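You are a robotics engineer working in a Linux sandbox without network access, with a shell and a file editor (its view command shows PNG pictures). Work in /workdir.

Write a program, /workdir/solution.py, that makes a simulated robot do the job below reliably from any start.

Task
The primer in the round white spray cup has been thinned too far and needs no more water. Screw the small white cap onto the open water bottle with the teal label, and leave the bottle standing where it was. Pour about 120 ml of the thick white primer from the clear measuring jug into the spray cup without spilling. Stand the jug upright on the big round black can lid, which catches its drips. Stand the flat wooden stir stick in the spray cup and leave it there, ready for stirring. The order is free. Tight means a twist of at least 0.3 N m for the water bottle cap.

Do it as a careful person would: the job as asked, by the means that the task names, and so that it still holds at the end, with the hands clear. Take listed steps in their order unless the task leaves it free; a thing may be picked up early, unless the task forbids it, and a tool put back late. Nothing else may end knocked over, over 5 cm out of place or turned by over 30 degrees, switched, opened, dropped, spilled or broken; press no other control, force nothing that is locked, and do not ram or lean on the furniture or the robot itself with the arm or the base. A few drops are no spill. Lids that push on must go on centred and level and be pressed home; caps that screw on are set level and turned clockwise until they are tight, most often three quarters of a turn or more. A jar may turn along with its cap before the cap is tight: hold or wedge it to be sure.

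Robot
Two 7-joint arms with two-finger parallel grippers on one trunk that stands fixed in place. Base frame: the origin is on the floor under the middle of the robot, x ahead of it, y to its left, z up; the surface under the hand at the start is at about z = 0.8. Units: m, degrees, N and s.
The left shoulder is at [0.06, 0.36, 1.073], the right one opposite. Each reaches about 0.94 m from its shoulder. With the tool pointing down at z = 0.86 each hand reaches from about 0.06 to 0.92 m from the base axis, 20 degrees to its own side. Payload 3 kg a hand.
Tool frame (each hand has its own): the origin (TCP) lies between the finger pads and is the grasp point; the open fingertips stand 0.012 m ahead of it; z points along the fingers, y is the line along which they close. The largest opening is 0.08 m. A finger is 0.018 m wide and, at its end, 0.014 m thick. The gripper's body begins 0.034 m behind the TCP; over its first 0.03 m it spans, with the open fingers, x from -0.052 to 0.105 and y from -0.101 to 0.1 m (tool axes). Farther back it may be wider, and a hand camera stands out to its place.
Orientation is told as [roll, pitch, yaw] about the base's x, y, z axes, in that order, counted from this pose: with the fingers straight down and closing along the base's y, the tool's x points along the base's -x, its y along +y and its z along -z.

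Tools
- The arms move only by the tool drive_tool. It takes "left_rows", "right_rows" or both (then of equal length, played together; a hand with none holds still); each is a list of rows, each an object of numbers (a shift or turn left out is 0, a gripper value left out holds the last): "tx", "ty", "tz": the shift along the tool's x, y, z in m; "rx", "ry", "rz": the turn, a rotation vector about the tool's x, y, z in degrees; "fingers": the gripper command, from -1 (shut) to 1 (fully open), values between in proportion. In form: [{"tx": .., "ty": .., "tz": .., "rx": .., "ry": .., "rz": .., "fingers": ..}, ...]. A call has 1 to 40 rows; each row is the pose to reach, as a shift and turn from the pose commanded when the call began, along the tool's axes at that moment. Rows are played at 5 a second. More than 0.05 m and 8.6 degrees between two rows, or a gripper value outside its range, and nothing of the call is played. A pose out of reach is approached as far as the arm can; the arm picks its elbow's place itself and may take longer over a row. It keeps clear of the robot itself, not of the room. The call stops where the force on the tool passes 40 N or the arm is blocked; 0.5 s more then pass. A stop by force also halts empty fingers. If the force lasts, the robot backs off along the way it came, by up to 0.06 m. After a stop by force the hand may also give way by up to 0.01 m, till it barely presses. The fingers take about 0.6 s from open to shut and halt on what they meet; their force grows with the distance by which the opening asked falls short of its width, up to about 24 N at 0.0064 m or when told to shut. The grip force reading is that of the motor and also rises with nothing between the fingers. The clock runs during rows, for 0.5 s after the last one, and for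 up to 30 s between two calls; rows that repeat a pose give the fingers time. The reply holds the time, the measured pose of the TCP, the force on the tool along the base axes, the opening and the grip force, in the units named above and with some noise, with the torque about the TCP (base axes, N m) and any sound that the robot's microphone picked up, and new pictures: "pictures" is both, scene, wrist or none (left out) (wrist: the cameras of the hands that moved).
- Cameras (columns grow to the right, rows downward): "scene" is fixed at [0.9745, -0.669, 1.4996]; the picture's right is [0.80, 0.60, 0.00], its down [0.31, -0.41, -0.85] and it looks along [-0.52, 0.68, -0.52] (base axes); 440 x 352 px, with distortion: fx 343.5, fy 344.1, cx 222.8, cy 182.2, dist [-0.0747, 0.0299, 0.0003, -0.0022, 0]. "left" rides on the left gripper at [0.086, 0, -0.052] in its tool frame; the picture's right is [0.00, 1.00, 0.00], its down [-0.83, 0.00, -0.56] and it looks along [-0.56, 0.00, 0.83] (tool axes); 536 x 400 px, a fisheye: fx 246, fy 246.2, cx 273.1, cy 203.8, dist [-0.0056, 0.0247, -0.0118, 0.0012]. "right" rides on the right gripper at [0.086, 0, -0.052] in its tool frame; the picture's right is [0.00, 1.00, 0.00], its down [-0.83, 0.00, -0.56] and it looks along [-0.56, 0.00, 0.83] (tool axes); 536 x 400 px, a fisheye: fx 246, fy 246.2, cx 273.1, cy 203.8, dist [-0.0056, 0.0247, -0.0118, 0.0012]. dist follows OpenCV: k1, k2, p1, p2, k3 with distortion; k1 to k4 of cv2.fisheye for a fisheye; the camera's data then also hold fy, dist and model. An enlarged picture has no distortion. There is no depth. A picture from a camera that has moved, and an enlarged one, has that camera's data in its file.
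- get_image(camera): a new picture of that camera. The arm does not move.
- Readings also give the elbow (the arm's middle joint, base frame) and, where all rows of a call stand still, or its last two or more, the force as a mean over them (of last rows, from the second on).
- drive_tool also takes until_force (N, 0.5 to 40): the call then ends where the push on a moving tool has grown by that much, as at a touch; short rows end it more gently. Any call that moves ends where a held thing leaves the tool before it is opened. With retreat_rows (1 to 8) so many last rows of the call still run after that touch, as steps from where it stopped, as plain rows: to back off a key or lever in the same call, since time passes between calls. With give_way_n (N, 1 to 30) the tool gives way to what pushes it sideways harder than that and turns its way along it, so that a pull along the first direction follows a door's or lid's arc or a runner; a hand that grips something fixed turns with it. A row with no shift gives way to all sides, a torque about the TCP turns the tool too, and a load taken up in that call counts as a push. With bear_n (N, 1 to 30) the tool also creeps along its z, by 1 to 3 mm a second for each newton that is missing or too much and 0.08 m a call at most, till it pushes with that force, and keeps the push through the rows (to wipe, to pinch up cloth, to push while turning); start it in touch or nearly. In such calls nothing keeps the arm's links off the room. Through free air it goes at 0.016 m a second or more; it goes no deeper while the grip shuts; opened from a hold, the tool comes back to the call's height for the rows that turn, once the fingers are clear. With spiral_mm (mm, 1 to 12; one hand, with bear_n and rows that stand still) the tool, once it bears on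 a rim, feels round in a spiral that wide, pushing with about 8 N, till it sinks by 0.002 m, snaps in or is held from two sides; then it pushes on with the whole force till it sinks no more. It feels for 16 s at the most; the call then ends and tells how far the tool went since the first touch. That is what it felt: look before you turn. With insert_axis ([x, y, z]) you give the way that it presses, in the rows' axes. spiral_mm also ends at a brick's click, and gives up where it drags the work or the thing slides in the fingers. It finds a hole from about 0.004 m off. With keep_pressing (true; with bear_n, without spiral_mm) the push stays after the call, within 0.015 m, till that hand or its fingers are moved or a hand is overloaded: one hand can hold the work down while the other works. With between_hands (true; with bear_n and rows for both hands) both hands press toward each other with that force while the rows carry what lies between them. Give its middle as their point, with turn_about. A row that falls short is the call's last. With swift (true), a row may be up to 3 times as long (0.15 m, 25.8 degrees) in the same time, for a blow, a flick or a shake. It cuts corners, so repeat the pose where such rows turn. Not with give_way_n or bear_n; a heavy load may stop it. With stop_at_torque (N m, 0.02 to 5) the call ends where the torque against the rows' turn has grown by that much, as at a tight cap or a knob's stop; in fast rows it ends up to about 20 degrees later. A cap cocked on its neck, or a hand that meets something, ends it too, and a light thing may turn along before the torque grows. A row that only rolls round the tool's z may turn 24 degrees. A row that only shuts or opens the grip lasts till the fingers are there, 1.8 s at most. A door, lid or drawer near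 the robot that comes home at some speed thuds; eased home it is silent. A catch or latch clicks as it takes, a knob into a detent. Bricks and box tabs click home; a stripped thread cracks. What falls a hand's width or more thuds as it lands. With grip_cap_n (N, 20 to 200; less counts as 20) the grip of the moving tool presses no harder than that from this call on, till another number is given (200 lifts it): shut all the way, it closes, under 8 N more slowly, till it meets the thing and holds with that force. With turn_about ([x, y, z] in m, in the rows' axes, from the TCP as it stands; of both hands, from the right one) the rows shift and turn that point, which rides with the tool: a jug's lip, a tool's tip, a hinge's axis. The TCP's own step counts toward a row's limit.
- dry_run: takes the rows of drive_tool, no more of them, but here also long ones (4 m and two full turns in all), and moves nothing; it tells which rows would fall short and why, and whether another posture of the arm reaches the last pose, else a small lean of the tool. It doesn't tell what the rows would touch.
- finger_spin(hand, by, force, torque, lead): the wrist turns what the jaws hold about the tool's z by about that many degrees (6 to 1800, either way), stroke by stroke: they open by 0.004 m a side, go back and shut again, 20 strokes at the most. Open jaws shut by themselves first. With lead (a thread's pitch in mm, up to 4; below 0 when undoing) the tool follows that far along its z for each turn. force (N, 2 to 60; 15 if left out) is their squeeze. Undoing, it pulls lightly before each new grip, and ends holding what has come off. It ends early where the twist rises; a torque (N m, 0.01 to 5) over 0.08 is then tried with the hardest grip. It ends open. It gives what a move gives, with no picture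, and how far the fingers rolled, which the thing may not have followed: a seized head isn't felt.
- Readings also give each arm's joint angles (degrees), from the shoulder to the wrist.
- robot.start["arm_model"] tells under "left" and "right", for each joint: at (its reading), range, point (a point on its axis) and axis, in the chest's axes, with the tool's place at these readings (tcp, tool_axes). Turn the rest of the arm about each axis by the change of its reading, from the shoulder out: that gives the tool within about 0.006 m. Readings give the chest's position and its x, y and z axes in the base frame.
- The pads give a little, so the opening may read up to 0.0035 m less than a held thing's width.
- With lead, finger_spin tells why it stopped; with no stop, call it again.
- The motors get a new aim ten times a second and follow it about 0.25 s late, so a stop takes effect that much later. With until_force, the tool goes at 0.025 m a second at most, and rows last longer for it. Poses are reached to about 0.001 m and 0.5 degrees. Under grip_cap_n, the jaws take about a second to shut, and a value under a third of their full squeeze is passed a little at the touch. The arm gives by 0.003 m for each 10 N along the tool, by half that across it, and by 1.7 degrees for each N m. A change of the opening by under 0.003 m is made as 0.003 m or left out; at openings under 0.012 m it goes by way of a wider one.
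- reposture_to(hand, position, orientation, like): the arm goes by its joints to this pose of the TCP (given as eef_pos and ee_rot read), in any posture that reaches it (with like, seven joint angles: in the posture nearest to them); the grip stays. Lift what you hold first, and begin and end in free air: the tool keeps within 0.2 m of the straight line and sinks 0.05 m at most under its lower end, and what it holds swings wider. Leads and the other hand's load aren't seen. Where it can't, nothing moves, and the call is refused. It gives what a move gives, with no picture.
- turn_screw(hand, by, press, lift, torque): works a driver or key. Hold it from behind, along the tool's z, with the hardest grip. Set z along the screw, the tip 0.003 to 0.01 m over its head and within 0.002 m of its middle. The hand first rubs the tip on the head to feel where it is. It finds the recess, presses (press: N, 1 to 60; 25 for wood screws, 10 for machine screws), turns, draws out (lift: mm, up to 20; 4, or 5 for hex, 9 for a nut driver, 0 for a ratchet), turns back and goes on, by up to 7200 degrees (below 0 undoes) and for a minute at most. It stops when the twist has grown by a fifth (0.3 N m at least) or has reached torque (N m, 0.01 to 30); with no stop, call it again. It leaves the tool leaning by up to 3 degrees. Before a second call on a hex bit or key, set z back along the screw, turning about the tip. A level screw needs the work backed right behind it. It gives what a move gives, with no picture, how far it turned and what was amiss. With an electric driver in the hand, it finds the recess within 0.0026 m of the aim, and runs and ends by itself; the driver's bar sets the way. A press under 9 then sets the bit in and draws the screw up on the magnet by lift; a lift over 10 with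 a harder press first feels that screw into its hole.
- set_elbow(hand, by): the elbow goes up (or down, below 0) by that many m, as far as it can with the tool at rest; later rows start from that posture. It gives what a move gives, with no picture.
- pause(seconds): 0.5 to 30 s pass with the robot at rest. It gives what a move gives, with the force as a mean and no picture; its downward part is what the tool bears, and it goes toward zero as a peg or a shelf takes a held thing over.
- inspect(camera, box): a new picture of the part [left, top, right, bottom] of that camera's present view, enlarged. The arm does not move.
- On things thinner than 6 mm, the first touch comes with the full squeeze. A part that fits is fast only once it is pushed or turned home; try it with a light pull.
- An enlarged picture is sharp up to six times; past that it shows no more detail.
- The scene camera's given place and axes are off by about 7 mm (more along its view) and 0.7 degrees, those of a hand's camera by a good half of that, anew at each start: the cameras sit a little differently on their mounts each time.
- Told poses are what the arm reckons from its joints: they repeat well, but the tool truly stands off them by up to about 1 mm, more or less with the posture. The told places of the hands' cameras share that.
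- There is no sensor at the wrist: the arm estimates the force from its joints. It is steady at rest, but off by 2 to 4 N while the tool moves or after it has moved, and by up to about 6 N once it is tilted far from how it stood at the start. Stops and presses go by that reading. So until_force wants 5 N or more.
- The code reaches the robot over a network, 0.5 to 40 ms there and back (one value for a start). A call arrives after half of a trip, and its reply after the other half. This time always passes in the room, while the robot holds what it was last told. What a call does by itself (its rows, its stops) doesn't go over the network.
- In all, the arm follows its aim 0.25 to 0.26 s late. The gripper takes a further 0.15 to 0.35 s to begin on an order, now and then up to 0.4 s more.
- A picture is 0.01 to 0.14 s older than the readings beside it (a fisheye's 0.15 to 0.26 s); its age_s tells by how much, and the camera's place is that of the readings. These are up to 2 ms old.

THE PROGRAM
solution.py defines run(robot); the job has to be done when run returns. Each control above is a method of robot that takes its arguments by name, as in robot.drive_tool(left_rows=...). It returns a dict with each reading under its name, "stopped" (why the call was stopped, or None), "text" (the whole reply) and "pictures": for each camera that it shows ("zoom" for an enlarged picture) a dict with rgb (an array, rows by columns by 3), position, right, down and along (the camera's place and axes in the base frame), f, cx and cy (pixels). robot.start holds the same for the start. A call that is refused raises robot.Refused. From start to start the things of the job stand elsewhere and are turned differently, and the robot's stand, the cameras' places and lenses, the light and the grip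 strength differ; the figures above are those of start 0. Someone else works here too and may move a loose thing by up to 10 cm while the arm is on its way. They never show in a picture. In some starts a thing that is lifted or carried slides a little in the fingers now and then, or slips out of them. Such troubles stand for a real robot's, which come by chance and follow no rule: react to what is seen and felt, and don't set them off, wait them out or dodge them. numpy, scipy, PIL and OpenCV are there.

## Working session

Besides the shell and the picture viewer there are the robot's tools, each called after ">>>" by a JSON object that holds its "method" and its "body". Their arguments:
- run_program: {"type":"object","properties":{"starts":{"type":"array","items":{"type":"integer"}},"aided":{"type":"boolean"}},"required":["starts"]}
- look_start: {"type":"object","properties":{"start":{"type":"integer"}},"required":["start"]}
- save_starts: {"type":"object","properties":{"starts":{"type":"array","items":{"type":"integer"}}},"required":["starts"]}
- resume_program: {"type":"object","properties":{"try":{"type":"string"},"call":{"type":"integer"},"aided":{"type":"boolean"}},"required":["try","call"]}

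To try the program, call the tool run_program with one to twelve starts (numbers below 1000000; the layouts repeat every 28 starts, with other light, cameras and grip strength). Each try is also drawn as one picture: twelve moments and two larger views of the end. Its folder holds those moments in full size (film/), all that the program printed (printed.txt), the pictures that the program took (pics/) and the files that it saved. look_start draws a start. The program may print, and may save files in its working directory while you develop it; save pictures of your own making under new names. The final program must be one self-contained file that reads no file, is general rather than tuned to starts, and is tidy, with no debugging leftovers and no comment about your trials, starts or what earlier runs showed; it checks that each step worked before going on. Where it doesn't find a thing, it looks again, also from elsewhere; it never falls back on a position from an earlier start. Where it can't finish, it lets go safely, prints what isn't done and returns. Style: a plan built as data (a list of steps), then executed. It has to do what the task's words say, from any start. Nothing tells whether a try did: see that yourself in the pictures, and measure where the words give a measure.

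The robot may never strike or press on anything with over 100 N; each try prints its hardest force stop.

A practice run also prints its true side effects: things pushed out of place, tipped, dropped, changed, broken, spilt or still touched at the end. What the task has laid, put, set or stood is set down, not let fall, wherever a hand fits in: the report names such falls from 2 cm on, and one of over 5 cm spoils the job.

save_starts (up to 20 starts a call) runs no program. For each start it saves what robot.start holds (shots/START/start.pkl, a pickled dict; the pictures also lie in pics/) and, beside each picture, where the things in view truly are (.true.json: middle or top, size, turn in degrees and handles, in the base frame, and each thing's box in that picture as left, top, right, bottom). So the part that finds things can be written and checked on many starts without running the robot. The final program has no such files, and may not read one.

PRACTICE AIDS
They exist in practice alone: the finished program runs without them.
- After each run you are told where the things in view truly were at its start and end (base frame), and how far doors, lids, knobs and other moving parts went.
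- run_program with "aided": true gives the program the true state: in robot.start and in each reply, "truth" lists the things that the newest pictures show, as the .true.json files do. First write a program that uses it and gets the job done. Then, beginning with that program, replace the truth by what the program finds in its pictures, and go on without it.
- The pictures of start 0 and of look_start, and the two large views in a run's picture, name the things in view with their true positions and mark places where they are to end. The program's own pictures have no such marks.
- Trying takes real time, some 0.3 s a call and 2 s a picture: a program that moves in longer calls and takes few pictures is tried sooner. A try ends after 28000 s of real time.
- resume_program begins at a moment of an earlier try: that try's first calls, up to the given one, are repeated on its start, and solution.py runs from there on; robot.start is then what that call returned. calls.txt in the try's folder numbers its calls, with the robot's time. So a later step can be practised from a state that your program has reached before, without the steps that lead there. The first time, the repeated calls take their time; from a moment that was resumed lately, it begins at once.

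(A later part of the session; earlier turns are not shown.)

```bash
cd /workdir; ls; ls parts dev; wc -l parts/*; cat dev/x_cap.py; cat dev/hooks.py; cat dev/build.sh
```

```text
__pycache__
dev
parts
pics
runs
shots
solution.py
start0
dev:
build.sh
e1.py
e2.py
e3.py
e4.py
e5.py
e6.py
e7.py
ed.py
fails0.pkl
fails18.pkl
hooks.py
lib0.py
load.py
logs.py
m_left_0.png
m_left_12.png
m_left_24.png
m_right_0.png
m_right_12.png
m_right_24.png
m_scene_0.png
m_scene_12.png
m_scene_24.png
mk.sh
mont.py
mp.py
p0.txt
p1.txt
parts_v012
parts_v014
parts_v016
parts_v020
reach.py
scan.py
show.sh
spout.pkl
stood.pkl
summ.py
t_a.py
t_b.py
t_bare.py
t_c.py
t_cal.py
t_conf.py
t_hand.py
t_ik.py
t_jug.py
t_mc.py
t_plan.py
t_pour.py
t_pour2.py
t_prof.py
t_show.py
t_spot.py
t_spout.py
t_spout_data.py
t_stick0.py
t_stood.py
v.png
v2.png
x1.py
x2.py
x3.py
x_cap.py
x_only.py
x_stick.py

parts:
10_geometry.py
20_view.py
30_find.py
40_reach.py
45_liquid.py
50_rig.py
60_bench.py
70_primer.py
75_cap.py
80_stick.py
90_run.py
   97 parts/10_geometry.py
  131 parts/20_view.py
  391 parts/30_find.py
  179 parts/40_reach.py
   26 parts/45_liquid.py
  100 parts/50_rig.py
  319 parts/60_bench.py
  153 parts/70_primer.py
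  183 parts/75_cap.py
  120 parts/80_stick.py
   50 parts/90_run.py
 1749 total

_mp=make_plan
def make_plan(bench): return _mp(bench)[2:3]


# ---- dev hooks: log calls, truth and pictures
import pickle as _pk, sys as _sys, time as _time
np.set_printoptions(precision=4, suppress=True, linewidth=200)
_NM={'cup':'spray cup','jug':'measuring jug','cap':'water bottle cap','lid':'primer can lid','bottle':'water bottle','can':'primer can','stick':'stir stick'}
_T={}; _LOG=[]; _VIEWS=[]; _TXT=[]; _OBJ={}
def _tpose(n):
    t=_T.get(_NM.get(n))
    if t is None: return None
    c=at(t['centre'],0.8)
    if n=='jug': return Pose(c-0.0145*heading(t['yaw']),turn(Z,t['yaw']+180))
    if n=='stick': return Pose(c+0.1525*heading(t['yaw']),turn(Z,t['yaw']+180))
    return Pose(c)
def _stack():
    f=_sys._getframe(2); out=[]
    while f is not None:
        if isinstance(f.f_locals.get('self'),(Bench,Primer,Cap,Stick)) and len(f.f_code.co_name)>1 and not f.f_code.co_name.startswith(('_','<')): out.append(f.f_code.co_name)
        f=f.f_back
    return '/'.join(out[::-1])
def say(*a): _TXT.append(' '.join(str(x) for x in a))
_print=print
def print(*a): _print(*a); say('PRINT',*a)
_call=Rig.call
def _logged(self,name,**a):
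    t0=_time.time(); r=_call(self,name,**a); dt=_time.time()-t0; where=_stack(); s=self.state; n=len(_LOG)+1
    held={x.name:h for h,x in _OBJ['bench'].held.items()} if hasattr(_OBJ.get('bench'),'held') else {}; notes=[]
    for t in r.get('truth') or []:
        k=[k for k,v in _NM.items() if v==t['name']]; old=_T.get(t['name'])
        if k and old and k[0] not in held and (np.linalg.norm(np.subtract(old['centre'],t['centre']))>0.004 or abs(wrap(old['yaw']-t['yaw']))>8):
            notes.append('  MOVED %s %s y%s -> %s y%s t%s'%(k[0],old['centre'],old['yaw'],t['centre'],t['yaw'],t['tilt']))
        if k and k[0] in held and k[0]!='bottle' and name=='drive_tool':
            notes.append('  inhand %s %s t%s'%(k[0],np.round(1000*(self.tool(held[k[0]]).inverse()@np.array(t['centre']))).astype(int),t['tilt']))
        _T[t['name']]=dict(t)
    _LOG.append(dict(name=name,where=where,args={k:(v if 'rows' not in k else len(v)) for k,v in a.items()},truth={k:dict(v) for k,v in _T.items()},fresh=[t['name'] for t in r.get('truth') or []],
        read={k:v for k,v in r.items() if k not in('pictures','truth')}))
    hs=[h for h in SIDES if h+'_rows' in a or a.get('hand')==h]
    if name=='dry_run':
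        if any('fall short' in k for k in r): say(n,where,'DRY FAIL',r['text'][:160].replace('\n',' '))
    elif hs:
        h=hs[0]; say(n,'%.0fs'%s['clock'],where,h[0],np.array(s[h+'_eef_pos']),'w',s[h+'_width'],'F',s[h+'_ft_force'],'q',np.round(s[h+'_joint angles']).astype(int),('STOP '+r['stopped'][:110]) if r['stopped'] else '',('HEARD %s'%r['heard']) if r.get('heard') else '')
        if name=='finger_spin': say('   ',{k:v for k,v in r.items() if not k.startswith(('left_','right_','chest','text','truth','pictures'))},r['left_grasp_force'])
    for x in notes: say(x)
    return r
Rig.call=_logged
_view=Rig.view
def _kept(self,hand,picture):
    v=_view(self,hand,picture)
    _VIEWS.append(dict(n=len(_LOG),where=_stack(),hand=hand,pic={k:(cv2.imencode('.png',x)[1] if k=='rgb' else x) for k,x in picture.items()},tool=(v.tool.p,v.tool.R),width=v.opening,truth={k:dict(t) for k,t in _T.items()},
        things={k:(p.p,p.R) for k,p in _OBJ['bench'].things.items()},held={h:(x.name,x.grasp.p,x.grasp.R) for h,x in _OBJ['bench'].held.items()}))
    return v
Rig.view=_kept
def _report(cls,name):
    f=getattr(cls,name)
    def g(self,*a,**k):
        r=f(self,*a,**k); o=[]
        for n,p in _OBJ['bench'].things.items():
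            t=_tpose(n)
            if name=='survey' or (n in name and name!='examine_bottle') or (n,name)==('bottle','examine_neck'):
                o.append(('%s %+.1f,%+.1f'%(n,*(1000*(p.p-t.p)[:2]))+(' %+.1fdeg'%wrap(yaw_of(p)-yaw_of(t)) if n in('jug','stick') else '')) if t else '%s %s'%(n,p.p[:2].round(3)))
        say('  =',name,*o,('full %.0f left %.0f poured %.0f'%(self.full,self.left,self.full-self.left) if 'jug' in name else '')); return r
    setattr(cls,name,g)
for _c in (Bench,Primer,Cap,Stick):
    for _n in [n for n in vars(_c) if n.startswith(('examine','survey'))]: _report(_c,_n)
_init=Bench.__init__
def _keep(self,robot):
    _OBJ['bench']=self; _init(self,robot)
    for t in robot.start.get('truth') or []: _T[t['name']]=dict(t)
Bench.__init__=_keep
_run=run
def run(robot):
    t0=_time.time()
    try: _run(robot)
    except Exception:
        import traceback; print(traceback.format_exc()[-900:])
    finally:
        open('log.txt','w').write('\n'.join(_TXT)+'\n')
        _pk.dump(dict(log=_LOG,views=_VIEWS,mount=_OBJ['bench'].rig.mount),open('log.pkl','wb'))
        _print('calls',len(_LOG),'clock',_OBJ['bench'].rig.state['clock'],'real %.0f'%(_time.time()-t0))

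def _wrapfit(name,fmt):
    f=globals()[name]
    def g(*a,**k):
        r=f(*a,**k)
        if _sys._getframe(1).f_locals.get('self') is not None: say('  ~',name,_sys._getframe(1).f_code.co_name,fmt(a,r))
        return r
    globals()[name]=g
_wrapfit('refit',lambda a,r:'%s %.2f %.1f'%(a[1],r[1],1000*apart(r[0].p,a[2].p)))
_wrapfit('fit_neck',lambda a,r:'%.2f'%r[1])
_wrapfit('fit_held_cap',lambda a,r:'%s %.2f proud %.1f'%(np.round(r[0]*1000,1),r[1],1000*(a[0][0].tool.p[2]-r[0][2]-SEATED)))
_wrapfit('fit_held_stick',lambda a,r:'%s %s %.2f'%(np.round(1000*(r[0].inverse()@PINCH-a[1].inverse()@PINCH),1),np.round(a[1].turn_to(r[0]),1),r[1]))
_wrapfit('spot_stood_stick',lambda a,r:'%.2f'%r)
_wrapfit('fit_cup',lambda a,r:'%.2f'%r[1])
_wrapfit('fit_stick',lambda a,r:'%.2f'%r[1])
_wrapfit('fit_round',lambda a,r:'%s %.2f'%(a[1],r[1]))
_wrapfit('fit_primer',lambda a,r:'%.2f'%r[2])
_wrapfit('fit_spout',lambda a,r:'%.2f'%r[1])
_search=Bench.search
def _s(self,name):
    r=_search(self,name); _OBJ.setdefault('ev',[]).append('%s %.2f'%(name,r[1]))
    if name=='can': say('  ~ evidence',*_OBJ.pop('ev'))
    return r
Bench.search=_s
_choose=Bench.choose
def _c(self,options,way_of,what,then=()):
    o=_choose(self,options,way_of,what,then)
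    if "the cap" in what: say("  ~ plan cap",o[0],"lean",o[2])
    if 'stand the stick' in what: say('  ~ plan',o[0],'along %.3f yaw %.0f way %.0f side %d'%(o[1].p[0],azimuth(-o[1].R[:,0]),o[2],o[3]))
    return o
Bench.choose=_c
#!/bin/bash
# build.sh [extra files...] -> solution.py
cd /workdir; cat parts/*.py "$@" > solution.py; python -m py_compile solution.py
```

```bash
cd /workdir; cat parts/50_rig.py parts/60_bench.py
```

```text
# ----------------------------------------------------------------------------- the robot

class Rig:
    """The robot with its latest readings, moved by poses in the base frame."""

    def __init__(self, robot):
        self.robot, self.state = robot, robot.start
        self.mount = {hand: np.zeros(6) for hand in SIDES}
        self.lens = {hand: View(robot.start["pictures"][hand], self.tool(hand)) for hand in SIDES}
        chest = Pose(robot.start["chest position"], np.transpose(robot.start["chest axes"]))
        self.arms = {hand: Arm(hand, robot.start["arm_model"][hand], chest) for hand in SIDES}

    def call(self, name, **arguments):
        try:
            reply = getattr(self.robot, name)(**arguments)
        except self.robot.Refused as refusal:
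            raise Trouble(f"{name} was refused: {refusal}") from refusal
        if "left_eef_pos" in reply:
            self.state = reply
        return reply

    def tool(self, hand):
        angles = Rotation.from_euler("xyz", self.state[f"{hand}_ee_rot"], degrees=True)
        return Pose(self.state[f"{hand}_eef_pos"], angles.as_matrix() @ DOWN)

    def opening(self, hand):
        return self.state[f"{hand}_width"]

    def joints(self, hand):
        return np.radians(self.state[f"{hand}_joint angles"])

    def rows(self, hand, poses, opening=None):
        now, rows, last = self.tool(hand), [], np.zeros(3)
        for pose in poses:
            short = now.turn_to(pose)
            around = short - 360 * short / max(np.linalg.norm(short), 1e-9)       # the same turn, the other way round
            last = min(short, around, key=lambda rotation: np.linalg.norm(rotation - last))
            values = (*((pose.p - now.p) @ now.R), *last)
            rows.append(dict(zip(("tx", "ty", "tz", "rx", "ry", "rz"), map(float, values))))
            if opening is not None:
                rows[-1]["fingers"] = float(np.clip(opening / 0.04 - 1, -1, 1))
        return rows

    def can_follow(self, ways):
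        """Whether the robot lets the hands go these ways, one hand after the other."""
        poses = {hand: [self.tool(hand)] for hand in ways}
        for mover, waypoints in ways.items():
            for hand, way in poses.items():
                way += waypoints if hand == mover else [way[-1]] * len(waypoints)
        reply = self.call("dry_run", **{f"{hand}_rows": self.rows(hand, way[1:41]) for hand, way in poses.items()})
        return not any("fall short" in key for key in reply)

    def follow(self, paths, pace=1.0, opening=None, settle=2, resumes=5, **options):
        """Lead each hand through its waypoints; returns why the move stopped early, or None."""
        steps = {hand: paced(self.tool(hand), waypoints, pace) for hand, waypoints in paths.items()}
        total = max(1, settle + max(map(len, steps.values())))
        for hand, poses in steps.items():
            poses += [paths[hand][-1]] * (total - len(poses))
        for first in range(0, total, 40):
            rows = {f"{hand}_rows": self.rows(hand, poses[first:first + 40], opening) for hand, poses in steps.items()}
            stopped = self.call("drive_tool", **rows, **options)["stopped"]
            if not stopped:
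                continue
            if not resumes or "left the tool" not in stopped or any(f"{hand} hand" in stopped for hand in paths):
                return stopped
            # The idle hand's light hold on the springy bottle can read as lost; that need not stop this move.
            paths = {hand: still_ahead(self.tool(hand), poses[first:]) for hand, poses in steps.items()}
            return self.follow(paths, pace, opening, settle, resumes - 1, **options)
        return None

    def move(self, hand, waypoints, **options):
        """Follow the waypoints and check that the hand got there."""
        stopped = self.follow({hand: waypoints}, **options)
        shift, angle = self.tool(hand).gap(waypoints[-1])
        if shift > 0.006 or angle > 3 or stopped:
            raise Trouble(f"the {hand} hand ended {shift:.3f} m and {angle:.0f} degrees off its goal: {stopped}")

    def grip(self, hand, opening):
        """Drive the fingers to this opening; returns the opening they reach."""
        self.call("drive_tool", **{f"{hand}_rows": self.rows(hand, [self.tool(hand)] * 3, opening)})
        return self.opening(hand)

    def view(self, hand, picture):
        return View(picture, self.tool(hand), self.opening(hand), self.mount[hand])

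    def look(self, hand):
        return self.view(hand, self.call("get_image", camera=hand)["pictures"][hand])

    def zoom(self, hand, centre, radius):
        """An enlarged picture of a ball of this radius."""
        lens = self.lens[hand]
        ball = centre + radius * np.concatenate([np.eye(3), -np.eye(3), unit(list(itertools.product((-1, 1), repeat=3)))])
        pixels = lens.project(lens.tool @ self.tool(hand).inverse() @ ball)
        size = np.array(lens.rgb.shape[1::-1])
        side = np.clip(np.ptp(pixels, axis=0).max(), 60, 300)
        corner = np.clip((pixels.min(0) + pixels.max(0) - side) / 2, 0, size - side)
        box = [int(v) for v in (*corner, *(corner + side))]
        return self.view(hand, self.call("inspect", camera=hand, box=box)["pictures"]["zoom"])


# ----------------------------------------------------------------------------- the bench

SURVEY = [((0.46, 0.20, 1.14), 0, -34), ((0.60, 0.22, 1.17), 0, 0),       # the left hand's place, yaw and lean
          ((0.50, 0.25, 1.15), -80, 0), ((0.55, 0.25, 1.15), -165, 0)]
SURVEY_SHIFTS = [(0, 0, 0), (-0.08, 0.1, 0.03), (0.06, -0.03, 0.05)]
LEAST_EVIDENCE = {"cup": 0.42, "jug": 0.45, "lid": 0.35, "bottle": 0.28, "stick": 0.55, "cap": 0.4, "can": 0.12}
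# For the last look before a thing is touched: how clearly it has to show, and how far off it may seem.
STILL_THERE = {"jug": (0.5, 0.006), "cap": (0.45, 0.004), "stick": (0.55, 0.006), "cup": (0.45, 0.025), "lid": (0.35, 0.025)}
FINGERTIP = 0.0128                               # the TCP's height with the fingertips just over a surface
SWING_HEIGHT = 1.2                               # from this height up, the hand may swing about as the joints take it
OPEN_HAND = hand_points(0.08)

# What a hand holds, where that stood, the tool's pose as it took it, and the points of both in the tool's frame.
Hold = namedtuple("Hold", "name stood grasp load")


def strain(hand, *tools):
    """A cost that grows as the arm nears its full stretch or reaches far across, or the wrist nears its stop."""
    cost = 0.0
    for tool in tools:
        reach, roll = spare_reach(hand, tool), abs(wrist_roll(hand, tool)[1])
        if reach < 0.004 or roll > 170:
            return math.inf
        across = max(0.0, -SIDES[hand] * tool.p[1] - 0.15)
        cost = max(cost, max(0.0, 1 - reach / 0.07) ** 2 + max(0.0, roll / 110 - 1) + 6 * across)
    return cost


def crowding(gap, least, ample):
    """A cost for a clearance: none from `ample` on, unbearable under `least`."""
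    return math.inf if gap < least else max(0.0, (ample - gap) / (ample - least))


def nearest_hand(place):
    return min(SIDES, key=lambda hand: apart(shoulder(hand), place))


class Bench:
    """What is known of the things on the bench, and how the hands get about over it."""

    def __init__(self, robot):
        self.rig = Rig(robot)
        self.things, self.held, self.doubted, self.rest_joints = {}, {}, {}, {}
        self.views, self.surveys = [], 0
        self.calibrated = dict.fromkeys(SIDES, False)

    def rehearse(self, hand, waypoints, beside=None):
        """The cost of a way for the arm's links and joints, and the joints at its end.

        `beside` gives the other arm's joints, if they will differ from what they are now.
        """
        arm, trail = self.rig.arms[hand], [self.rig.joints(hand)]
        for pose in paced(self.rig.tool(hand), waypoints, 2.0):
            trail.append(arm.track(trail[-1], pose))
            if trail[-1] is None:
                return math.inf, None
        balls = np.array([arm.balls(joints) for joints in trail])
        other = self.rig.arms[OTHER[hand]].balls(self.rig.joints(OTHER[hand]) if beside is None else beside)
        between = np.linalg.norm(balls[..., None, :3] - other[:, :3], axis=-1) - balls[..., 3:] - other[:, 3]
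        room = [min(clearance(self.things, links), (links[:, 2] - links[:, 3]).min() - BENCH)
                for links in balls[:, :-len(HAND_BALLS)]]
        slack = np.degrees(np.minimum(trail - arm.low, arm.high - trail).min(1))
        cost = 0.0
        for gaps, least, ample in ((room, 0.008, 0.05), (between.min((1, 2)), 0.015, 0.07), (slack, -1, 12)):
            cost += crowding(min(gaps), min(least, gaps[0] - 0.003), ample)       # a tight spot may always be left
        return cost, trail[-1]

    def choose(self, options, way_of, what, then=()):
        """The cheapest of the options (cost, hand, ...) whose way, `way_of(hand, ...)`, passes rehearsal and dry run.

        `then` is a way that has to be left open for the other hand.
        """
        queue = sorted((option[0], False, rank) for rank, option in enumerate(options) if option[0] < math.inf)[:300]
        dry_runs = 0
        while queue and dry_runs < 40:
            cost, rehearsed, rank = heapq.heappop(queue)
            _, *option = options[rank]
            hand, way = option[0], way_of(*option)
            if rehearsed:
                dry_runs += 1
                if self.rig.can_follow({hand: way, OTHER[hand]: then} if then else {hand: way}):
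                    return option
                continue
            extra, joints = self.rehearse(hand, way)
            if extra < math.inf and then:
                extra += self.rehearse(OTHER[hand], then, joints)[0]
            if extra < math.inf:
                heapq.heappush(queue, (cost + extra, True, rank))
        raise Trouble(f"no hand finds a way to {what}")

    def load(self, hand):
        return self.held[hand].load if hand in self.held else OPEN_HAND

    def way_to(self, hand, goal, load=None, start=None):
        """Waypoints that go up, across above everything on the bench, and down to the goal."""
        load = self.load(hand) if load is None else load
        floor = BENCH + 0.022 + max(height for name in ("bottle", *self.things) for _, _, height in BULK[name])
        first, last = (raised(pose, load, floor) for pose in (start or self.rig.tool(hand), goal))
        return [first] + [raised(pose, load, floor) for pose in sweep(hand, first, last)] + [goal]

    def turning(self, hand, goal):
        """A small cost for rolling the wrist from where it is to this pose."""
        return abs(wrist_roll(hand, goal)[0] - wrist_roll(hand, self.rig.tool(hand))[0]) / 300

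    def rest(self, hand):
        """Where a hand waits; a loaded one stays well over the bench, in case its load slips."""
        return rest_pose(hand) + 0.1 * X if hand in self.held else rest_pose(hand)

    def is_resting(self, hand):
        return apart(self.rig.tool(hand).p, self.rest(hand).p) < 0.01

    def rise(self, hand):
        """Lift the hand far above everything, on a slant if the arm cannot go straight up."""
        here, options = self.rig.tool(hand), []
        if here.p[2] > SWING_HEIGHT - 0.01:
            return
        for far, way in [(0, 0), *itertools.product((0.06, 0.12, 0.2), range(0, 360, 30))]:
            top = Pose(at(here.p + far * heading(way), SWING_HEIGHT), here.R)
            gaps = [clearance(self.things, pose @ self.load(hand)) for pose in [here, *paced(here, [top], 0.5)]]
            options.append((5 * far + crowding(min(gaps), min(0.004, gaps[0] - 0.002), 0.03), hand, top))
        _, top = self.choose(options, lambda hand, top: [top], "get clear of the bench")
        self.rig.move(hand, [top], pace=0.5)

    def park(self, *hands):
        """Take these hands to their places of rest, with the arms in their usual posture."""
        rig = self.rig
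        for hand in hands:
            rest = self.rest(hand)
            way = self.way_to(hand, rest)
            if not self.is_resting(hand) and self.rehearse(hand, way)[1] is not None:
                rig.follow({hand: way}, settle=0)
            like = self.rest_joints.setdefault(hand, rig.joints(hand))
            if not self.is_resting(hand) or np.degrees(np.abs(rig.joints(hand) - like).max()) > 25:
                self.rise(hand)
                with contextlib.suppress(Trouble):
                    rig.call("reposture_to", hand=hand, position=rest.p.tolist(), orientation=[0, 0, 0],
                             like=np.degrees(like).tolist())
            expect(self.is_resting(hand), f"the {hand} hand does not get to its place of rest")

    # ------------------------------------------------------------------------- looking

    def survey(self):
        """Look over the whole bench with the free hands, each time from other places, and note where things are."""
        rig, views = self.rig, {hand: [] for hand in SIDES if hand not in self.held}
        shift = SURVEY_SHIFTS[self.surveys % len(SURVEY_SHIFTS)]
        if self.surveys:
            self.park(*views)
        self.surveys += 1
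        for place, yaw, lean in SURVEY:
            goals = {hand: Pose(np.add(place, shift) * (1, SIDES[hand], 1), tool_axes(SIDES[hand] * yaw, lean))
                     for hand in views}
            rig.follow({hand: sweep(hand, rig.tool(hand), goal) for hand, goal in goals.items()},
                       opening=0.08, pictures="wrist")
            for hand in views:
                views[hand].append(rig.view(hand, rig.state["pictures"][hand]))
        rig.follow({hand: sweep(hand, rig.tool(hand), rest_pose(hand)) for hand in views}, settle=0)
        self.park(*views)
        for hand in views:
            if not self.calibrated[hand]:
                rig.mount[hand], self.calibrated[hand] = calibrate(views[hand])
        self.views = list(itertools.chain(*views.values()))
        self.note_things()

    def note_things(self):
        """Find the things in the survey's views; what one hand alone fails to see is taken to be still there."""
        known, carried = self.things, [hold.name for hold in self.held.values()]
        self.things = {name: pose for name, pose in known.items() if name not in LEAST_EVIDENCE}
        for name in (name for name in LEAST_EVIDENCE if name not in carried):
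            pose = self.search(name, known.get(name))
            if pose or (carried and name in known):
                self.things[name] = pose or known[name]

    def search(self, name, last):
        """Where the survey shows a thing, or None; a round one is first looked for at its last place."""
        if name == "stick":
            pose, strength = spot_stick(self.views)
            return pose if strength >= LEAST_EVIDENCE[name] else None
        taken = [(pose @ (offset * X), radius + 0.01) for other, pose in self.things.items()
                 if other in LEAST_EVIDENCE and {other, name} != {"jug", "lid"} for offset, radius, _ in BULK[other]]
        looks = ("jug", "used jug") if name == "jug" else (name,)
        areas = [((0.5, 1.3), WORK_AREA[1])] if name == "can" else [around(last.p, 0.03), WORK_AREA] if last else [WORK_AREA]
        for area in areas:
            pose, strength = max((spot(self.views, look, area, taken) for look in looks), key=lambda found: found[1])
            if strength >= LEAST_EVIDENCE[name]:
                return pose if not last else last if apart(last.p, pose.p) < 0.01 else Pose(pose.p, last.R)
        return None

    def need(self, *names):
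        """Make sure that these things have been found."""
        for _ in SURVEY_SHIFTS:
            if any(name not in self.things for name in names):
                self.survey()
        for name in names:
            expect(name in self.things, f"the {name} is nowhere to be seen")

    def hover(self, hand, place, height, lean=-18):
        """Bring the hand's camera straight above a place."""
        options = []
        for yaw in range(0, 360, 15):
            axes = tool_axes(yaw, lean)
            pose = Pose(at(place, height) - axes @ CAMERA, axes)
            cost = crowding(clearance(self.things, pose @ OPEN_HAND), 0.01, 0.02)
            options.append((cost + strain(hand, pose) + self.turning(hand, pose), hand, pose))
        _, pose = self.choose(options, self.way_to, "look down on its work")
        self.rig.move(hand, self.way_to(hand, pose))

    def watch(self, hand, centre):
        """An enlarged picture of a place, from a resting hand that is turned toward it."""
        rest = rest_pose(hand).p
        slant = math.degrees(math.atan2(apart(centre, rest), rest[2] - centre[2]))
        goal = Pose(rest, tool_axes(azimuth(centre - rest), slant - 20))
        self.rig.follow({hand: sweep(hand, self.rig.tool(hand), goal)}, opening=0.08)
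        return self.rig.zoom(hand, centre, 0.33 * np.linalg.norm(centre - rest))

    def confirm(self, name, view):
        """Check that nobody has moved a thing, unless it was doubted before and then found at the same place."""
        known, (least, slack) = self.things[name], STILL_THERE[name]
        if name in self.doubted and apart(self.doubted[name].p, known.p) < slack:
            return
        found, strength = refit(view, name, known)
        if strength < least or apart(found.p, known.p) > slack:
            self.doubted[name] = known
            raise Trouble(f"the {name} no longer shows where it was")

    def examine_cup(self):
        self.need("cup")
        cup = self.things["cup"]
        hand = nearest_hand(cup.p)
        self.park(OTHER[hand])
        way = at(cup.p - shoulder(hand), 0)
        place = shoulder(hand) + unit(way) * min(np.linalg.norm(way) - 0.06, 0.72)
        self.rig.move(hand, self.way_to(hand, Pose(at(place, 1.1), tool_axes(azimuth(way)))))
        found, strength = fit_cup(self.rig.zoom(hand, cup.p + 0.06 * Z, 0.1), cup)
        expect(strength > 0.45, "the cup is not where it was")
        self.things["cup"] = found

    def is_bare(self, place):
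        """Whether the last survey showed plain wood around this place; glare pales it in many of the views."""
        samples = [view.sample(circle(at(place, BENCH), 0.035, 16)) for view in self.views]
        return np.mean(sum(seen * ((woodiness(rgb) > 0.15) - 0.25) for rgb, seen in samples) > 0) > 0.9

    def hemmed_in(self, place):
        """A cost for a place where tall things leave a hand little room."""
        return 30 * max(0.0, 0.17 - clearance(self.things, at(place, BENCH)[None], ["stick", "lid", "cap"]))

    # ------------------------------------------------------------------------- taking and leaving

    def take(self, hand, name, grasp, widths, body):
        """Go down to a thing, whose points `body` gives in its own frame, shut the fingers and lift it a little."""
        rig = self.rig
        rig.move(hand, [grasp + 0.004 * Z], pace=0.15, until_force=8)
        rig.follow({hand: [grasp]}, pace=0.035, until_force=8)
        width, tool = rig.grip(hand, 0.0), rig.tool(hand)
        expect(widths[0] < width < widths[1], f"the fingers shut to {width:.4f} m, which is not the {name}")
        stood = self.things.pop(name)
        load = np.concatenate([hand_points(width + 0.02), tool.inverse() @ stood @ body])
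        self.held[hand] = Hold(name, stood, tool, load)
        rig.move(hand, [tool + 0.03 * Z], pace=0.25)
        expect(self.carries(hand), f"the {name} has slipped out of the fingers")

    def carries(self, hand):
        hold = self.held.get(hand)
        return bool(hold) and self.rig.opening(hand) > 0.002 and self.rig.tool(hand).gap(hold.grasp)[0] > 0.003

    def lower(self, hand, goal, beyond=0.0):
        """Lower the hand gently to this pose and so far beyond, or until it touches down."""
        self.rig.follow({hand: [goal + -beyond * Z]}, pace=0.035, until_force=5)

    def release(self, hand):
        """Open the fingers gently and draw them back."""
        rig, width = self.rig, self.rig.opening(hand)
        for more in (0.003, 0.007, 0.011, 0.025):
            rig.grip(hand, width + more)
        self.held.pop(hand, None)
        rig.follow({hand: [rig.tool(hand) @ Pose(-0.06 * Z)]}, pace=0.3, settle=0)

    def put_down(self, hand, drawback=lambda shift: 0.0):
        """Set what the hand carries on a free place near its old one; `drawback` adds a cost for each shift."""
        hold, here, options = self.held[hand], self.rig.tool(hand), []
        edge = min((front(name, pose) + 0.02 for name, pose in self.things.items()), default=math.inf)
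        to_edge = max(0.0, front(hold.name, hold.stood) - edge)       # the bench is known to reach so far toward the robot

        def gap(poses):
            return min(clearance(self.things, pose @ hold.load) for pose in poses)

        for far, way in [(0, 0), *itertools.product((0.04, 0.08, 0.12, 0.16, 0.2, 0.25, 0.3, 0.36), range(0, 360, 15))]:
            shift = far * heading(way)
            goal = hold.grasp + shift
            if not far or (shift[0] > -to_edge - 0.001 and self.is_bare(goal.p)):
                above = goal + 0.02 * Z
                awkward = strain(hand, goal) + crowding(gap([goal, goal + 0.05 * Z]), 0.004, 0.025)
                cost = 3 * far + drawback(shift) + min(awkward, 20)
                options.append((cost + 0.5, hand, self.way_to(hand, above), goal))
                if here.gap(hold.grasp)[0] < 0.05:
                    options.append((cost + crowding(gap(paced(here, [above], 0.5)), 0.003, 0.02), hand, [above], goal))
        _, _, waypoints, goal = options[0]
        with contextlib.suppress(Trouble):
            _, waypoints, goal = self.choose(options, lambda hand, waypoints, goal: waypoints + [goal], "a free place")
        if not self.rig.follow({hand: waypoints}, pace=0.4):
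            self.lower(hand, goal, 0.01 if hold.name == "jug" else -0.001)
            self.things[hold.name] = hold.stood + (goal.p - hold.grasp.p)
        self.release(hand)

    def clear_hands(self):
        """Let go, set down whatever is still carried, and take both hands to rest."""
        rig = self.rig
        for hand in sorted(SIDES, key=lambda hand: -rig.tool(hand).p[2]):
            if self.carries(hand):
                aside = Pose(self.rest(hand).p, self.held[hand].grasp.R)
                rig.follow({hand: self.way_to(hand, Pose(aside.p, turn(Z, -wrist_roll(hand, aside)[1]) @ aside.R))}, pace=0.6)
            if not self.carries(hand) and (hand in self.held or not self.is_resting(hand)):
                self.release(hand)
                self.park(hand)
        for hand in list(self.held):
            self.survey()
            self.put_down(hand)
            self.park(hand)
```

```bash
cd /workdir; cat parts/70_primer.py parts/75_cap.py
```

```text
# ----------------------------------------------------------------------------- pouring the primer

PORTION, PORTION_SLACK = 120.0, 12.0             # ml
LID_TOP = BENCH + 0.008


def jug_grip(around, lean, flipped):
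    """The tool in the jug's frame when it pinches the wall `around` degrees from the handle."""
    out, height = heading(180 + around), JUG_TOP - (0.024 - 0.0003 * abs(lean))
    z = unit(-Z - 0.066 * out)
    y = unit(out - z * (out @ z)) * (-1 if flipped else 1)
    z = turn(y, lean) @ z
    return Pose((bore(height) + 0.001) * out + height * Z, np.column_stack([np.cross(y, z), y, z]))


def sag(grip, volume):
    """By how many degrees the tilted jug hangs farther over than the hand that holds it."""
    return 0.0036 * volume - 0.02 * abs(math.degrees(math.asin(grip.R[2, 0])))


def pouring(cup, way, tilt, above=0.022):
    """The jug with its spout over the cup's mouth, pointing along the azimuth `way`."""
    spout = Pose(at(cup.p, CUP_TOP + above) + 0.002 * heading(way), turn(Z, way) @ turn(Y, tilt))
    return spout @ Pose((-SPOUT_TIP, 0, -JUG_TOP))


class Primer:
    """Pours by the jug's tilt, measures by the level left in it, and stands the jug on the lid."""

    def __init__(self, bench):
        self.bench, self.rig = bench, bench.rig
        self.hand = self.grip = self.way = None
        self.full = self.left = None             # ml in the jug at first and now
        self.pours, self.spout_is_clear = 0, False

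    def is_poured(self):
        return self.full is not None and self.full - self.left > PORTION - PORTION_SLACK

    def is_on_lid(self):
        things = self.bench.things
        return "jug" in things and "lid" in things and apart(things["jug"].p, things["lid"].p) < 0.02

    def examine_jug(self):
        """Look straight down into the jug for its place, its spout and the primer's level."""
        bench = self.bench
        bench.need("jug", "lid")
        foot, lid = bench.things["jug"].p, bench.things["lid"].p
        foot = at(foot, LID_TOP if apart(foot, lid) < 0.084 else BENCH)
        hand = nearest_hand(lid)                 # one camera measures before and after, so that its error cancels
        if apart(shoulder(hand), foot) > 0.75:
            hand = OTHER[hand]
        bench.park(OTHER[hand])
        bench.hover(hand, foot, 1.17)
        view = self.rig.zoom(hand, foot + 0.13 * Z, 0.098)
        found, level, share = fit_primer(view, Pose(foot))
        expect(share > 0.5 and apart(found, foot) < 0.02, "the jug is not where it was")
        spout, lead = fit_spout(view, found)
        bench.things["jug"], self.spout_is_clear = Pose(found, turn(Z, spout)), lead > 0.05
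        self.left = millilitres(level)
        self.full = self.full or self.left
        print(f"the jug holds {self.left:.0f} ml")

    def grips(self, hand):
        """The ways for a hand to take the jug and later stand it on the lid, each with its cost."""
        expect(self.spout_is_clear, "the jug's spout cannot be made out")
        things, fingers = self.bench.things, hand_points(0.03)
        lid = [Pose(at(things["lid"].p, LID_TOP), turn(Z, yaw)) for yaw in range(0, 360, 30)]
        for around, lean, flipped in itertools.product((26, -26, 36, -36, 50, -50), (0, 12, -12, 22, -22), (False, True)):
            grip = jug_grip(around, lean, flipped)
            grasp = things["jug"] @ grip
            cost = (abs(around) / 50 + abs(lean) / 60 + strain(hand, grasp, grasp + 0.23 * Z)
                    + min(strain(hand, jug @ grip, jug @ grip + 0.22 * Z) for jug in lid)
                    + crowding(clearance(things, grasp @ fingers, ["jug"]), 0.006, 0.03))
            if cost < math.inf:
                yield cost, grip

    def plan_pour(self):
        bench = self.bench
        bench.need("jug", "cup", "lid", "bottle")
        bench.examine_cup()
        bench.park(*SIDES)
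        jug, cup, options = bench.things["jug"], bench.things["cup"], []
        for hand in SIDES:
            home = azimuth(shoulder(hand) - cup.p)
            for (cost, grip), way in itertools.product(self.grips(hand), home + np.arange(-90, 91, 15)):
                poses = [pouring(cup, way, 45, 0.19), pouring(cup, way, 52), pouring(cup, way, 78)]
                cost += strain(hand, *(pose @ grip for pose in poses)) + abs(abs(way - home) - 50) / 200
                if cost < math.inf:
                    points = np.concatenate([grip @ HAND_BODY[::3], JUG_BODY[::2]])
                    gap = min(clearance(bench.things, pose @ points, ["jug", "cup"]) for pose in poses)
                    options.append((cost + crowding(gap, 0.015, 0.06), hand, grip, way))

        def way_of(hand, grip, way):
            load = np.concatenate([OPEN_HAND, grip.inverse() @ JUG_BODY])
            return (bench.way_to(hand, jug @ grip) + bench.way_to(hand, pouring(cup, way, 45, 0.06) @ grip, load, jug @ grip)
                    + [pouring(cup, way, tilt) @ grip for tilt in (52, 78)])

        self.hand, self.grip, self.way = bench.choose(options, way_of, "pour")

    def plan_carry(self):
        bench = self.bench
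        bench.park(*SIDES)
        jug, options = bench.things["jug"], [(cost, hand, grip) for hand in SIDES for cost, grip in self.grips(hand)]
        self.hand, self.grip = bench.choose(options, lambda hand, grip: bench.way_to(hand, jug @ grip), "the jug")

    def take_jug(self):
        bench, rig, hand = self.bench, self.rig, self.hand
        grasp = bench.things["jug"] @ self.grip
        rig.move(hand, bench.way_to(hand, grasp + 0.05 * Z), opening=0.028)
        bench.confirm("jug", rig.look(hand))
        bench.take(hand, "jug", grasp, (0.002, 0.009), JUG_BODY)

    def tip_jug(self):
        """Tilt the jug over the cup just so far that the portion runs out, and wait until it has."""
        bench, rig, hand = self.bench, self.rig, self.hand
        cup = bench.things["cup"]
        keep = self.full - PORTION - 7 * max(0, self.pours - 1)       # aim lower where even a second pour fell short

        def tilted(*tilts, above=0.022):
            return [pouring(cup, self.way, tilt, above) @ self.grip for tilt in tilts]

        ready, tilt = tilt_keeping(self.left) - 9, tilt_keeping(keep) - sag(self.grip, keep)
        for way, pace in ((bench.way_to(hand, *tilted(45, above=0.06)), 0.6), (tilted(ready), 0.3)):
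            rig.move(hand, way, pace=pace)
            bench.confirm("cup", bench.watch(OTHER[hand], cup.p + 0.06 * Z))
        try:
            rig.move(hand, tilted(*np.linspace(ready, tilt - 1, 30)[1:]))
            for _ in range(3):                   # the last degree in short steps, since the arm tends to overshoot
                rig.call("pause", seconds=1.5)
                if (rig.tool(hand) @ self.grip.inverse()).R[2, 2] > math.cos(math.radians(tilt - 0.2)):
                    rig.move(hand, tilted(tilt - 0.2))
            rig.call("pause", seconds=12)
            self.pours += 1
        finally:
            rig.follow({hand: tilted(ready)}, pace=0.25)
            rig.call("pause", seconds=4)         # the last drips fall into the cup
        rig.move(hand, tilted(45, above=0.06), pace=0.3, settle=0)

    def stand_jug(self):
        bench, rig, hand, grip = self.bench, self.rig, self.hand, self.grip
        lid, points, options = bench.things["lid"], np.concatenate([grip @ HAND_BODY[::2], JUG_BODY]), []
        for yaw in range(0, 360, 15):
            jug = Pose(at(lid.p, LID_TOP), turn(Z, yaw))
            options.append((strain(hand, jug @ grip, jug @ grip + 0.22 * Z) + bench.turning(hand, jug @ grip)
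                            + crowding(clearance(bench.things, jug @ points, ["lid", "stick"]), 0.01, 0.06), hand, jug))
        _, jug = bench.choose(options, lambda hand, jug: bench.way_to(hand, jug @ grip), "the lid")
        rig.move(hand, bench.way_to(hand, jug @ grip + 0.03 * Z), pace=0.6)
        bench.confirm("lid", bench.watch(OTHER[hand], lid.p))
        bench.lower(hand, jug @ grip, 0.004)
        bench.release(hand)
        bench.things["jug"] = jug


# ----------------------------------------------------------------------------- capping the bottle

SCREWER, HOLDER = "right", "left"
CAP_BODY = circle(0.005 * Z, 0.015, 8)
SEATED = BOTTLE_TOP - 0.0048                     # the height of the cap's open end when it rests on the thread
TWIST = 0.45                                     # N m, with a margin over the 0.3 that count as tight
LEAST_TURN = 150                                 # degrees; a cap that binds sooner sits cocked


def easy_pose(hand, place):
    """Fingers straight down at this place, with the wrist in the middle of its travel."""
    return Pose(place, tool_axes(azimuth(place - shoulder(hand)) - 45 * SIDES[hand]))


def meeting_pose(hand):
    """The hands face each other over the bench, with their fingers crosswise."""
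    return Pose((0.46, 0, 1.17), tool_axes(-90 * SIDES[hand], 90) @ turn(Z, 135 + 45 * SIDES[hand]))


class Cap:
    """One hand holds the bottle while the other seats the cap and screws it tight."""

    def __init__(self, bench):
        self.bench, self.rig = bench, bench.rig
        self.on_neck = self.tight = self.upside_down = False
        self.turned = 0.0

    def is_tight(self):
        return self.on_neck and self.tight

    def examine_bottle(self):
        self.bench.need("bottle")
        self.bench.park(HOLDER)
        self.examine_neck()

    def examine_neck(self):
        """Look straight down on the bottle for its exact place, and whether the cap is on it."""
        bench, bottle = self.bench, self.bench.things["bottle"]
        bench.hover(SCREWER, bottle.p, 1.125)
        view = self.rig.zoom(SCREWER, at(bottle.p, BOTTLE_TOP), 0.033)
        found, strength = fit_round(view, "fitted cap", Pose(at(bottle.p, SEATED)))
        self.on_neck = strength > 0.45 and ring_contrast(view, found, 0.009, 0.02) > 0.4
        if not self.on_neck:
            found, share = fit_neck(view, bottle, unit(at(self.rig.tool(HOLDER).R[:, 1], 0)))
            expect(share > 0.35, "the bottle is not where it was")
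        bench.things["bottle"] = Pose(at(found.p, BENCH))

    def examine_cap(self):
        """Look straight down on the cap for its exact place, and whether it lies with its open end up."""
        bench = self.bench
        bench.need("cap", "bottle")
        cap = bench.things["cap"]
        bench.hover(SCREWER, cap.p, 1.12)
        view = self.rig.zoom(SCREWER, cap.p, 0.04)
        found, strength = fit_round(view, "cap", cap)
        expect(strength > 0.5, "the cap is not where it was")
        bench.things["cap"], self.upside_down = found, ring_contrast(view, found, 0.0136, 0.0116) > 0.04

    def grasp_cap(self):
        """Take the cap from the bench, if possible as it is needed for screwing; returns the hand and its lean."""
        bench, rig = self.bench, self.rig
        self.examine_cap()
        bench.park(SCREWER)
        cap, points, options = bench.things["cap"], hand_points(0.046), []
        for yaw, lean in itertools.product(range(0, 360, 15), (0, 8, -8, 15, -15, -25)):
            grasp = Pose(cap.p + (FINGERTIP + 0.0001 * abs(lean)) * Z, tool_axes(yaw, lean))
            gap = min(clearance(bench.things, (grasp + up * Z) @ points, ["cap"]) for up in (0, 0.05))
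            for hand in SIDES:
                cost = 3 * ((hand, lean) != (SCREWER, 0)) + abs(lean) / 30 + crowding(gap, 0.004, 0.025)
                options.append((cost + strain(hand, grasp) + bench.turning(hand, grasp), hand, grasp, lean))
        hand, grasp, lean = bench.choose(options, lambda hand, grasp, _: bench.way_to(hand, grasp), "the cap")
        rig.move(hand, bench.way_to(hand, grasp + 0.03 * Z), opening=0.046)
        bench.confirm("cap", rig.zoom(hand, cap.p, 0.04))
        bench.take(hand, "cap", grasp, (0.026, 0.033), CAP_BODY)
        return hand, lean

    def shift_cap(self, hand):
        """Set the held cap down away from tall things and from the screwing hand's shoulder."""
        bench, place = self.bench, self.bench.held[hand].stood.p
        bench.put_down(hand, lambda shift: bench.hemmed_in(place + shift)
                       + 20 * max(0.0, 0.34 - apart(place + shift, shoulder(SCREWER))))
        bench.park(hand)

    def turn_over(self, giver):
        """Pass the cap to the other hand, which takes it by its other end."""
        bench, rig, taker = self.bench, self.rig, OTHER[giver]
        hold = bench.held[giver]
        rig.move(giver, bench.way_to(giver, meeting_pose(giver)), pace=0.7)
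        grasp = Pose(rig.tool(giver) @ (self.held_cap(giver) + (FINGERTIP - CAP_HEIGHT) * Z), meeting_pose(taker).R)
        rig.move(taker, bench.way_to(taker, grasp @ Pose(-0.08 * Z)), opening=0.046)
        rig.move(taker, [grasp], pace=0.15, until_force=8)
        expect(rig.grip(taker, 0.0) > 0.026, "the other hand did not get hold of the cap")
        bench.held[taker] = hold._replace(grasp=easy_pose(taker, hold.grasp.p))
        bench.release(giver)
        bench.park(giver)

    def take_cap(self):
        """Take the cap by its closed end with the screwing hand's fingers straight down; shift or turn it till that works."""
        if self.on_neck:
            return
        for _ in range(5):
            hand, lean = self.grasp_cap()
            if self.upside_down and not lean:
                self.turn_over(hand)
                hand = OTHER[hand]
            elif (hand, lean) == (SCREWER, 0):
                return
            self.shift_cap(hand)
        raise Trouble("there is no room to take the cap level")

    def held_cap(self, hand=SCREWER):
        """Where the cap's outer end is in the tool's frame."""
        rig = self.rig
        expect(rig.opening(hand) > 0.026, "the cap has slipped out of the fingers")
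        offset, share = fit_held_cap([rig.zoom(hand, rig.tool(hand) @ (0.008 * Z), 0.025)])
        return offset if share > 0.4 else FINGERTIP * Z

    def screwing_pose(self):
        return easy_pose(SCREWER, at(self.bench.things["bottle"].p, SEATED + FINGERTIP))

    def way_to_neck(self, goal):
        """A way that passes well above the holding hand."""
        return self.bench.way_to(SCREWER, goal, load=np.array([0.085 * Z]))

    def hold_bottle(self):
        bench, rig = self.bench, self.rig
        bench.park(SCREWER)
        bottle, options = bench.things["bottle"], []
        out = azimuth(bottle.p - shoulder(HOLDER))
        for way, (lean, roll, height) in itertools.product(out + np.arange(-80, 81, 10), ((76, 0, 0.905), (86, 180, 0.89))):
            grasp = Pose(at(bottle.p, height) - 0.005 * heading(way), tool_axes(way, lean) @ turn(Z, roll))
            before = grasp + -0.06 * heading(way)
            gap = min(clearance(bench.things, pose @ OPEN_HAND, ["bottle"]) for pose in (grasp, before))
            options.append((strain(HOLDER, grasp, before) + crowding(gap, 0.012, 0.05) + roll / 360, HOLDER, before, grasp))
        screwing = self.screwing_pose()
        turning = self.way_to_neck(screwing) + [screwing @ Pose(R=turn(Z, angle)) for angle in (60, 0, -60)]
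        _, before, grasp = bench.choose(options, lambda hand, before, grasp: bench.way_to(hand, before) + [grasp],
                                        "hold the bottle", then=turning)
        rig.move(HOLDER, bench.way_to(HOLDER, before), opening=0.08)
        self.examine_neck()
        shift = bench.things["bottle"].p - bottle.p
        rig.move(HOLDER, [before + shift, grasp + shift], pace=0.2, until_force=8)
        rig.grip(HOLDER, 0.056)                  # lightly for now: a firm grip presses the neck oval
        bench.held[HOLDER] = Hold("bottle", bench.things["bottle"], rig.tool(HOLDER), OPEN_HAND)
        self.examine_neck()

    def seat_cap(self):
        """Set the cap on the neck and feel round until it has sunk onto the thread."""
        bench, rig = self.bench, self.rig
        if SCREWER not in bench.held:
            return
        self.turned, self.tight = 0.0, False
        for _ in range(3):
            seat = self.screwing_pose() @ Pose(-self.held_cap()[1] * Y)
            rig.move(SCREWER, self.way_to_neck(seat + 0.02 * Z), pace=0.5)
            bench.lower(SCREWER, seat, 0.004)
            rig.call("drive_tool", **{f"{SCREWER}_rows": [{"tz": 0.0}] * 3}, bear_n=8, spiral_mm=4)
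            if -0.004 < rig.tool(SCREWER).p[2] - self.held_cap()[2] - SEATED < 0.0022:
                rig.grip(SCREWER, 0.042)
                del bench.held[SCREWER]
                return
            rig.move(SCREWER, [rig.tool(SCREWER) + 0.02 * Z], pace=0.2)
        raise Trouble("the cap does not sink onto the neck")

    def tighten(self):
        bench, rig, screwing = self.bench, self.rig, self.screwing_pose()
        expect(rig.grip(HOLDER, 0.048) > 0.05, "the bottle is not between the fingers")
        if apart(rig.tool(SCREWER).p, screwing.p) > 0.012:
            rig.move(SCREWER, self.way_to_neck(screwing + 0.03 * Z), pace=0.5, opening=0.042)
        rig.move(SCREWER, [screwing], pace=0.15, until_force=8)
        reply = rig.call("finger_spin", hand=SCREWER, by=540, force=24, torque=TWIST, lead=3)
        self.turned += reply["fingers rolled"]
        expect("torque asked" in (reply["stopped"] or ""), f"the cap did not come tight: {reply['stopped']}")
        if self.turned < LEAST_TURN:
            rig.call("finger_spin", hand=SCREWER, by=-self.turned - 45, force=40, lead=-3)
            self.turned = 0.0
            raise Trouble("the cap bound too soon and was turned back")
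        self.tight = True
        rig.move(SCREWER, [rig.tool(SCREWER) + 0.09 * Z], pace=0.4)
        bench.park(SCREWER)
        bench.release(HOLDER)
```

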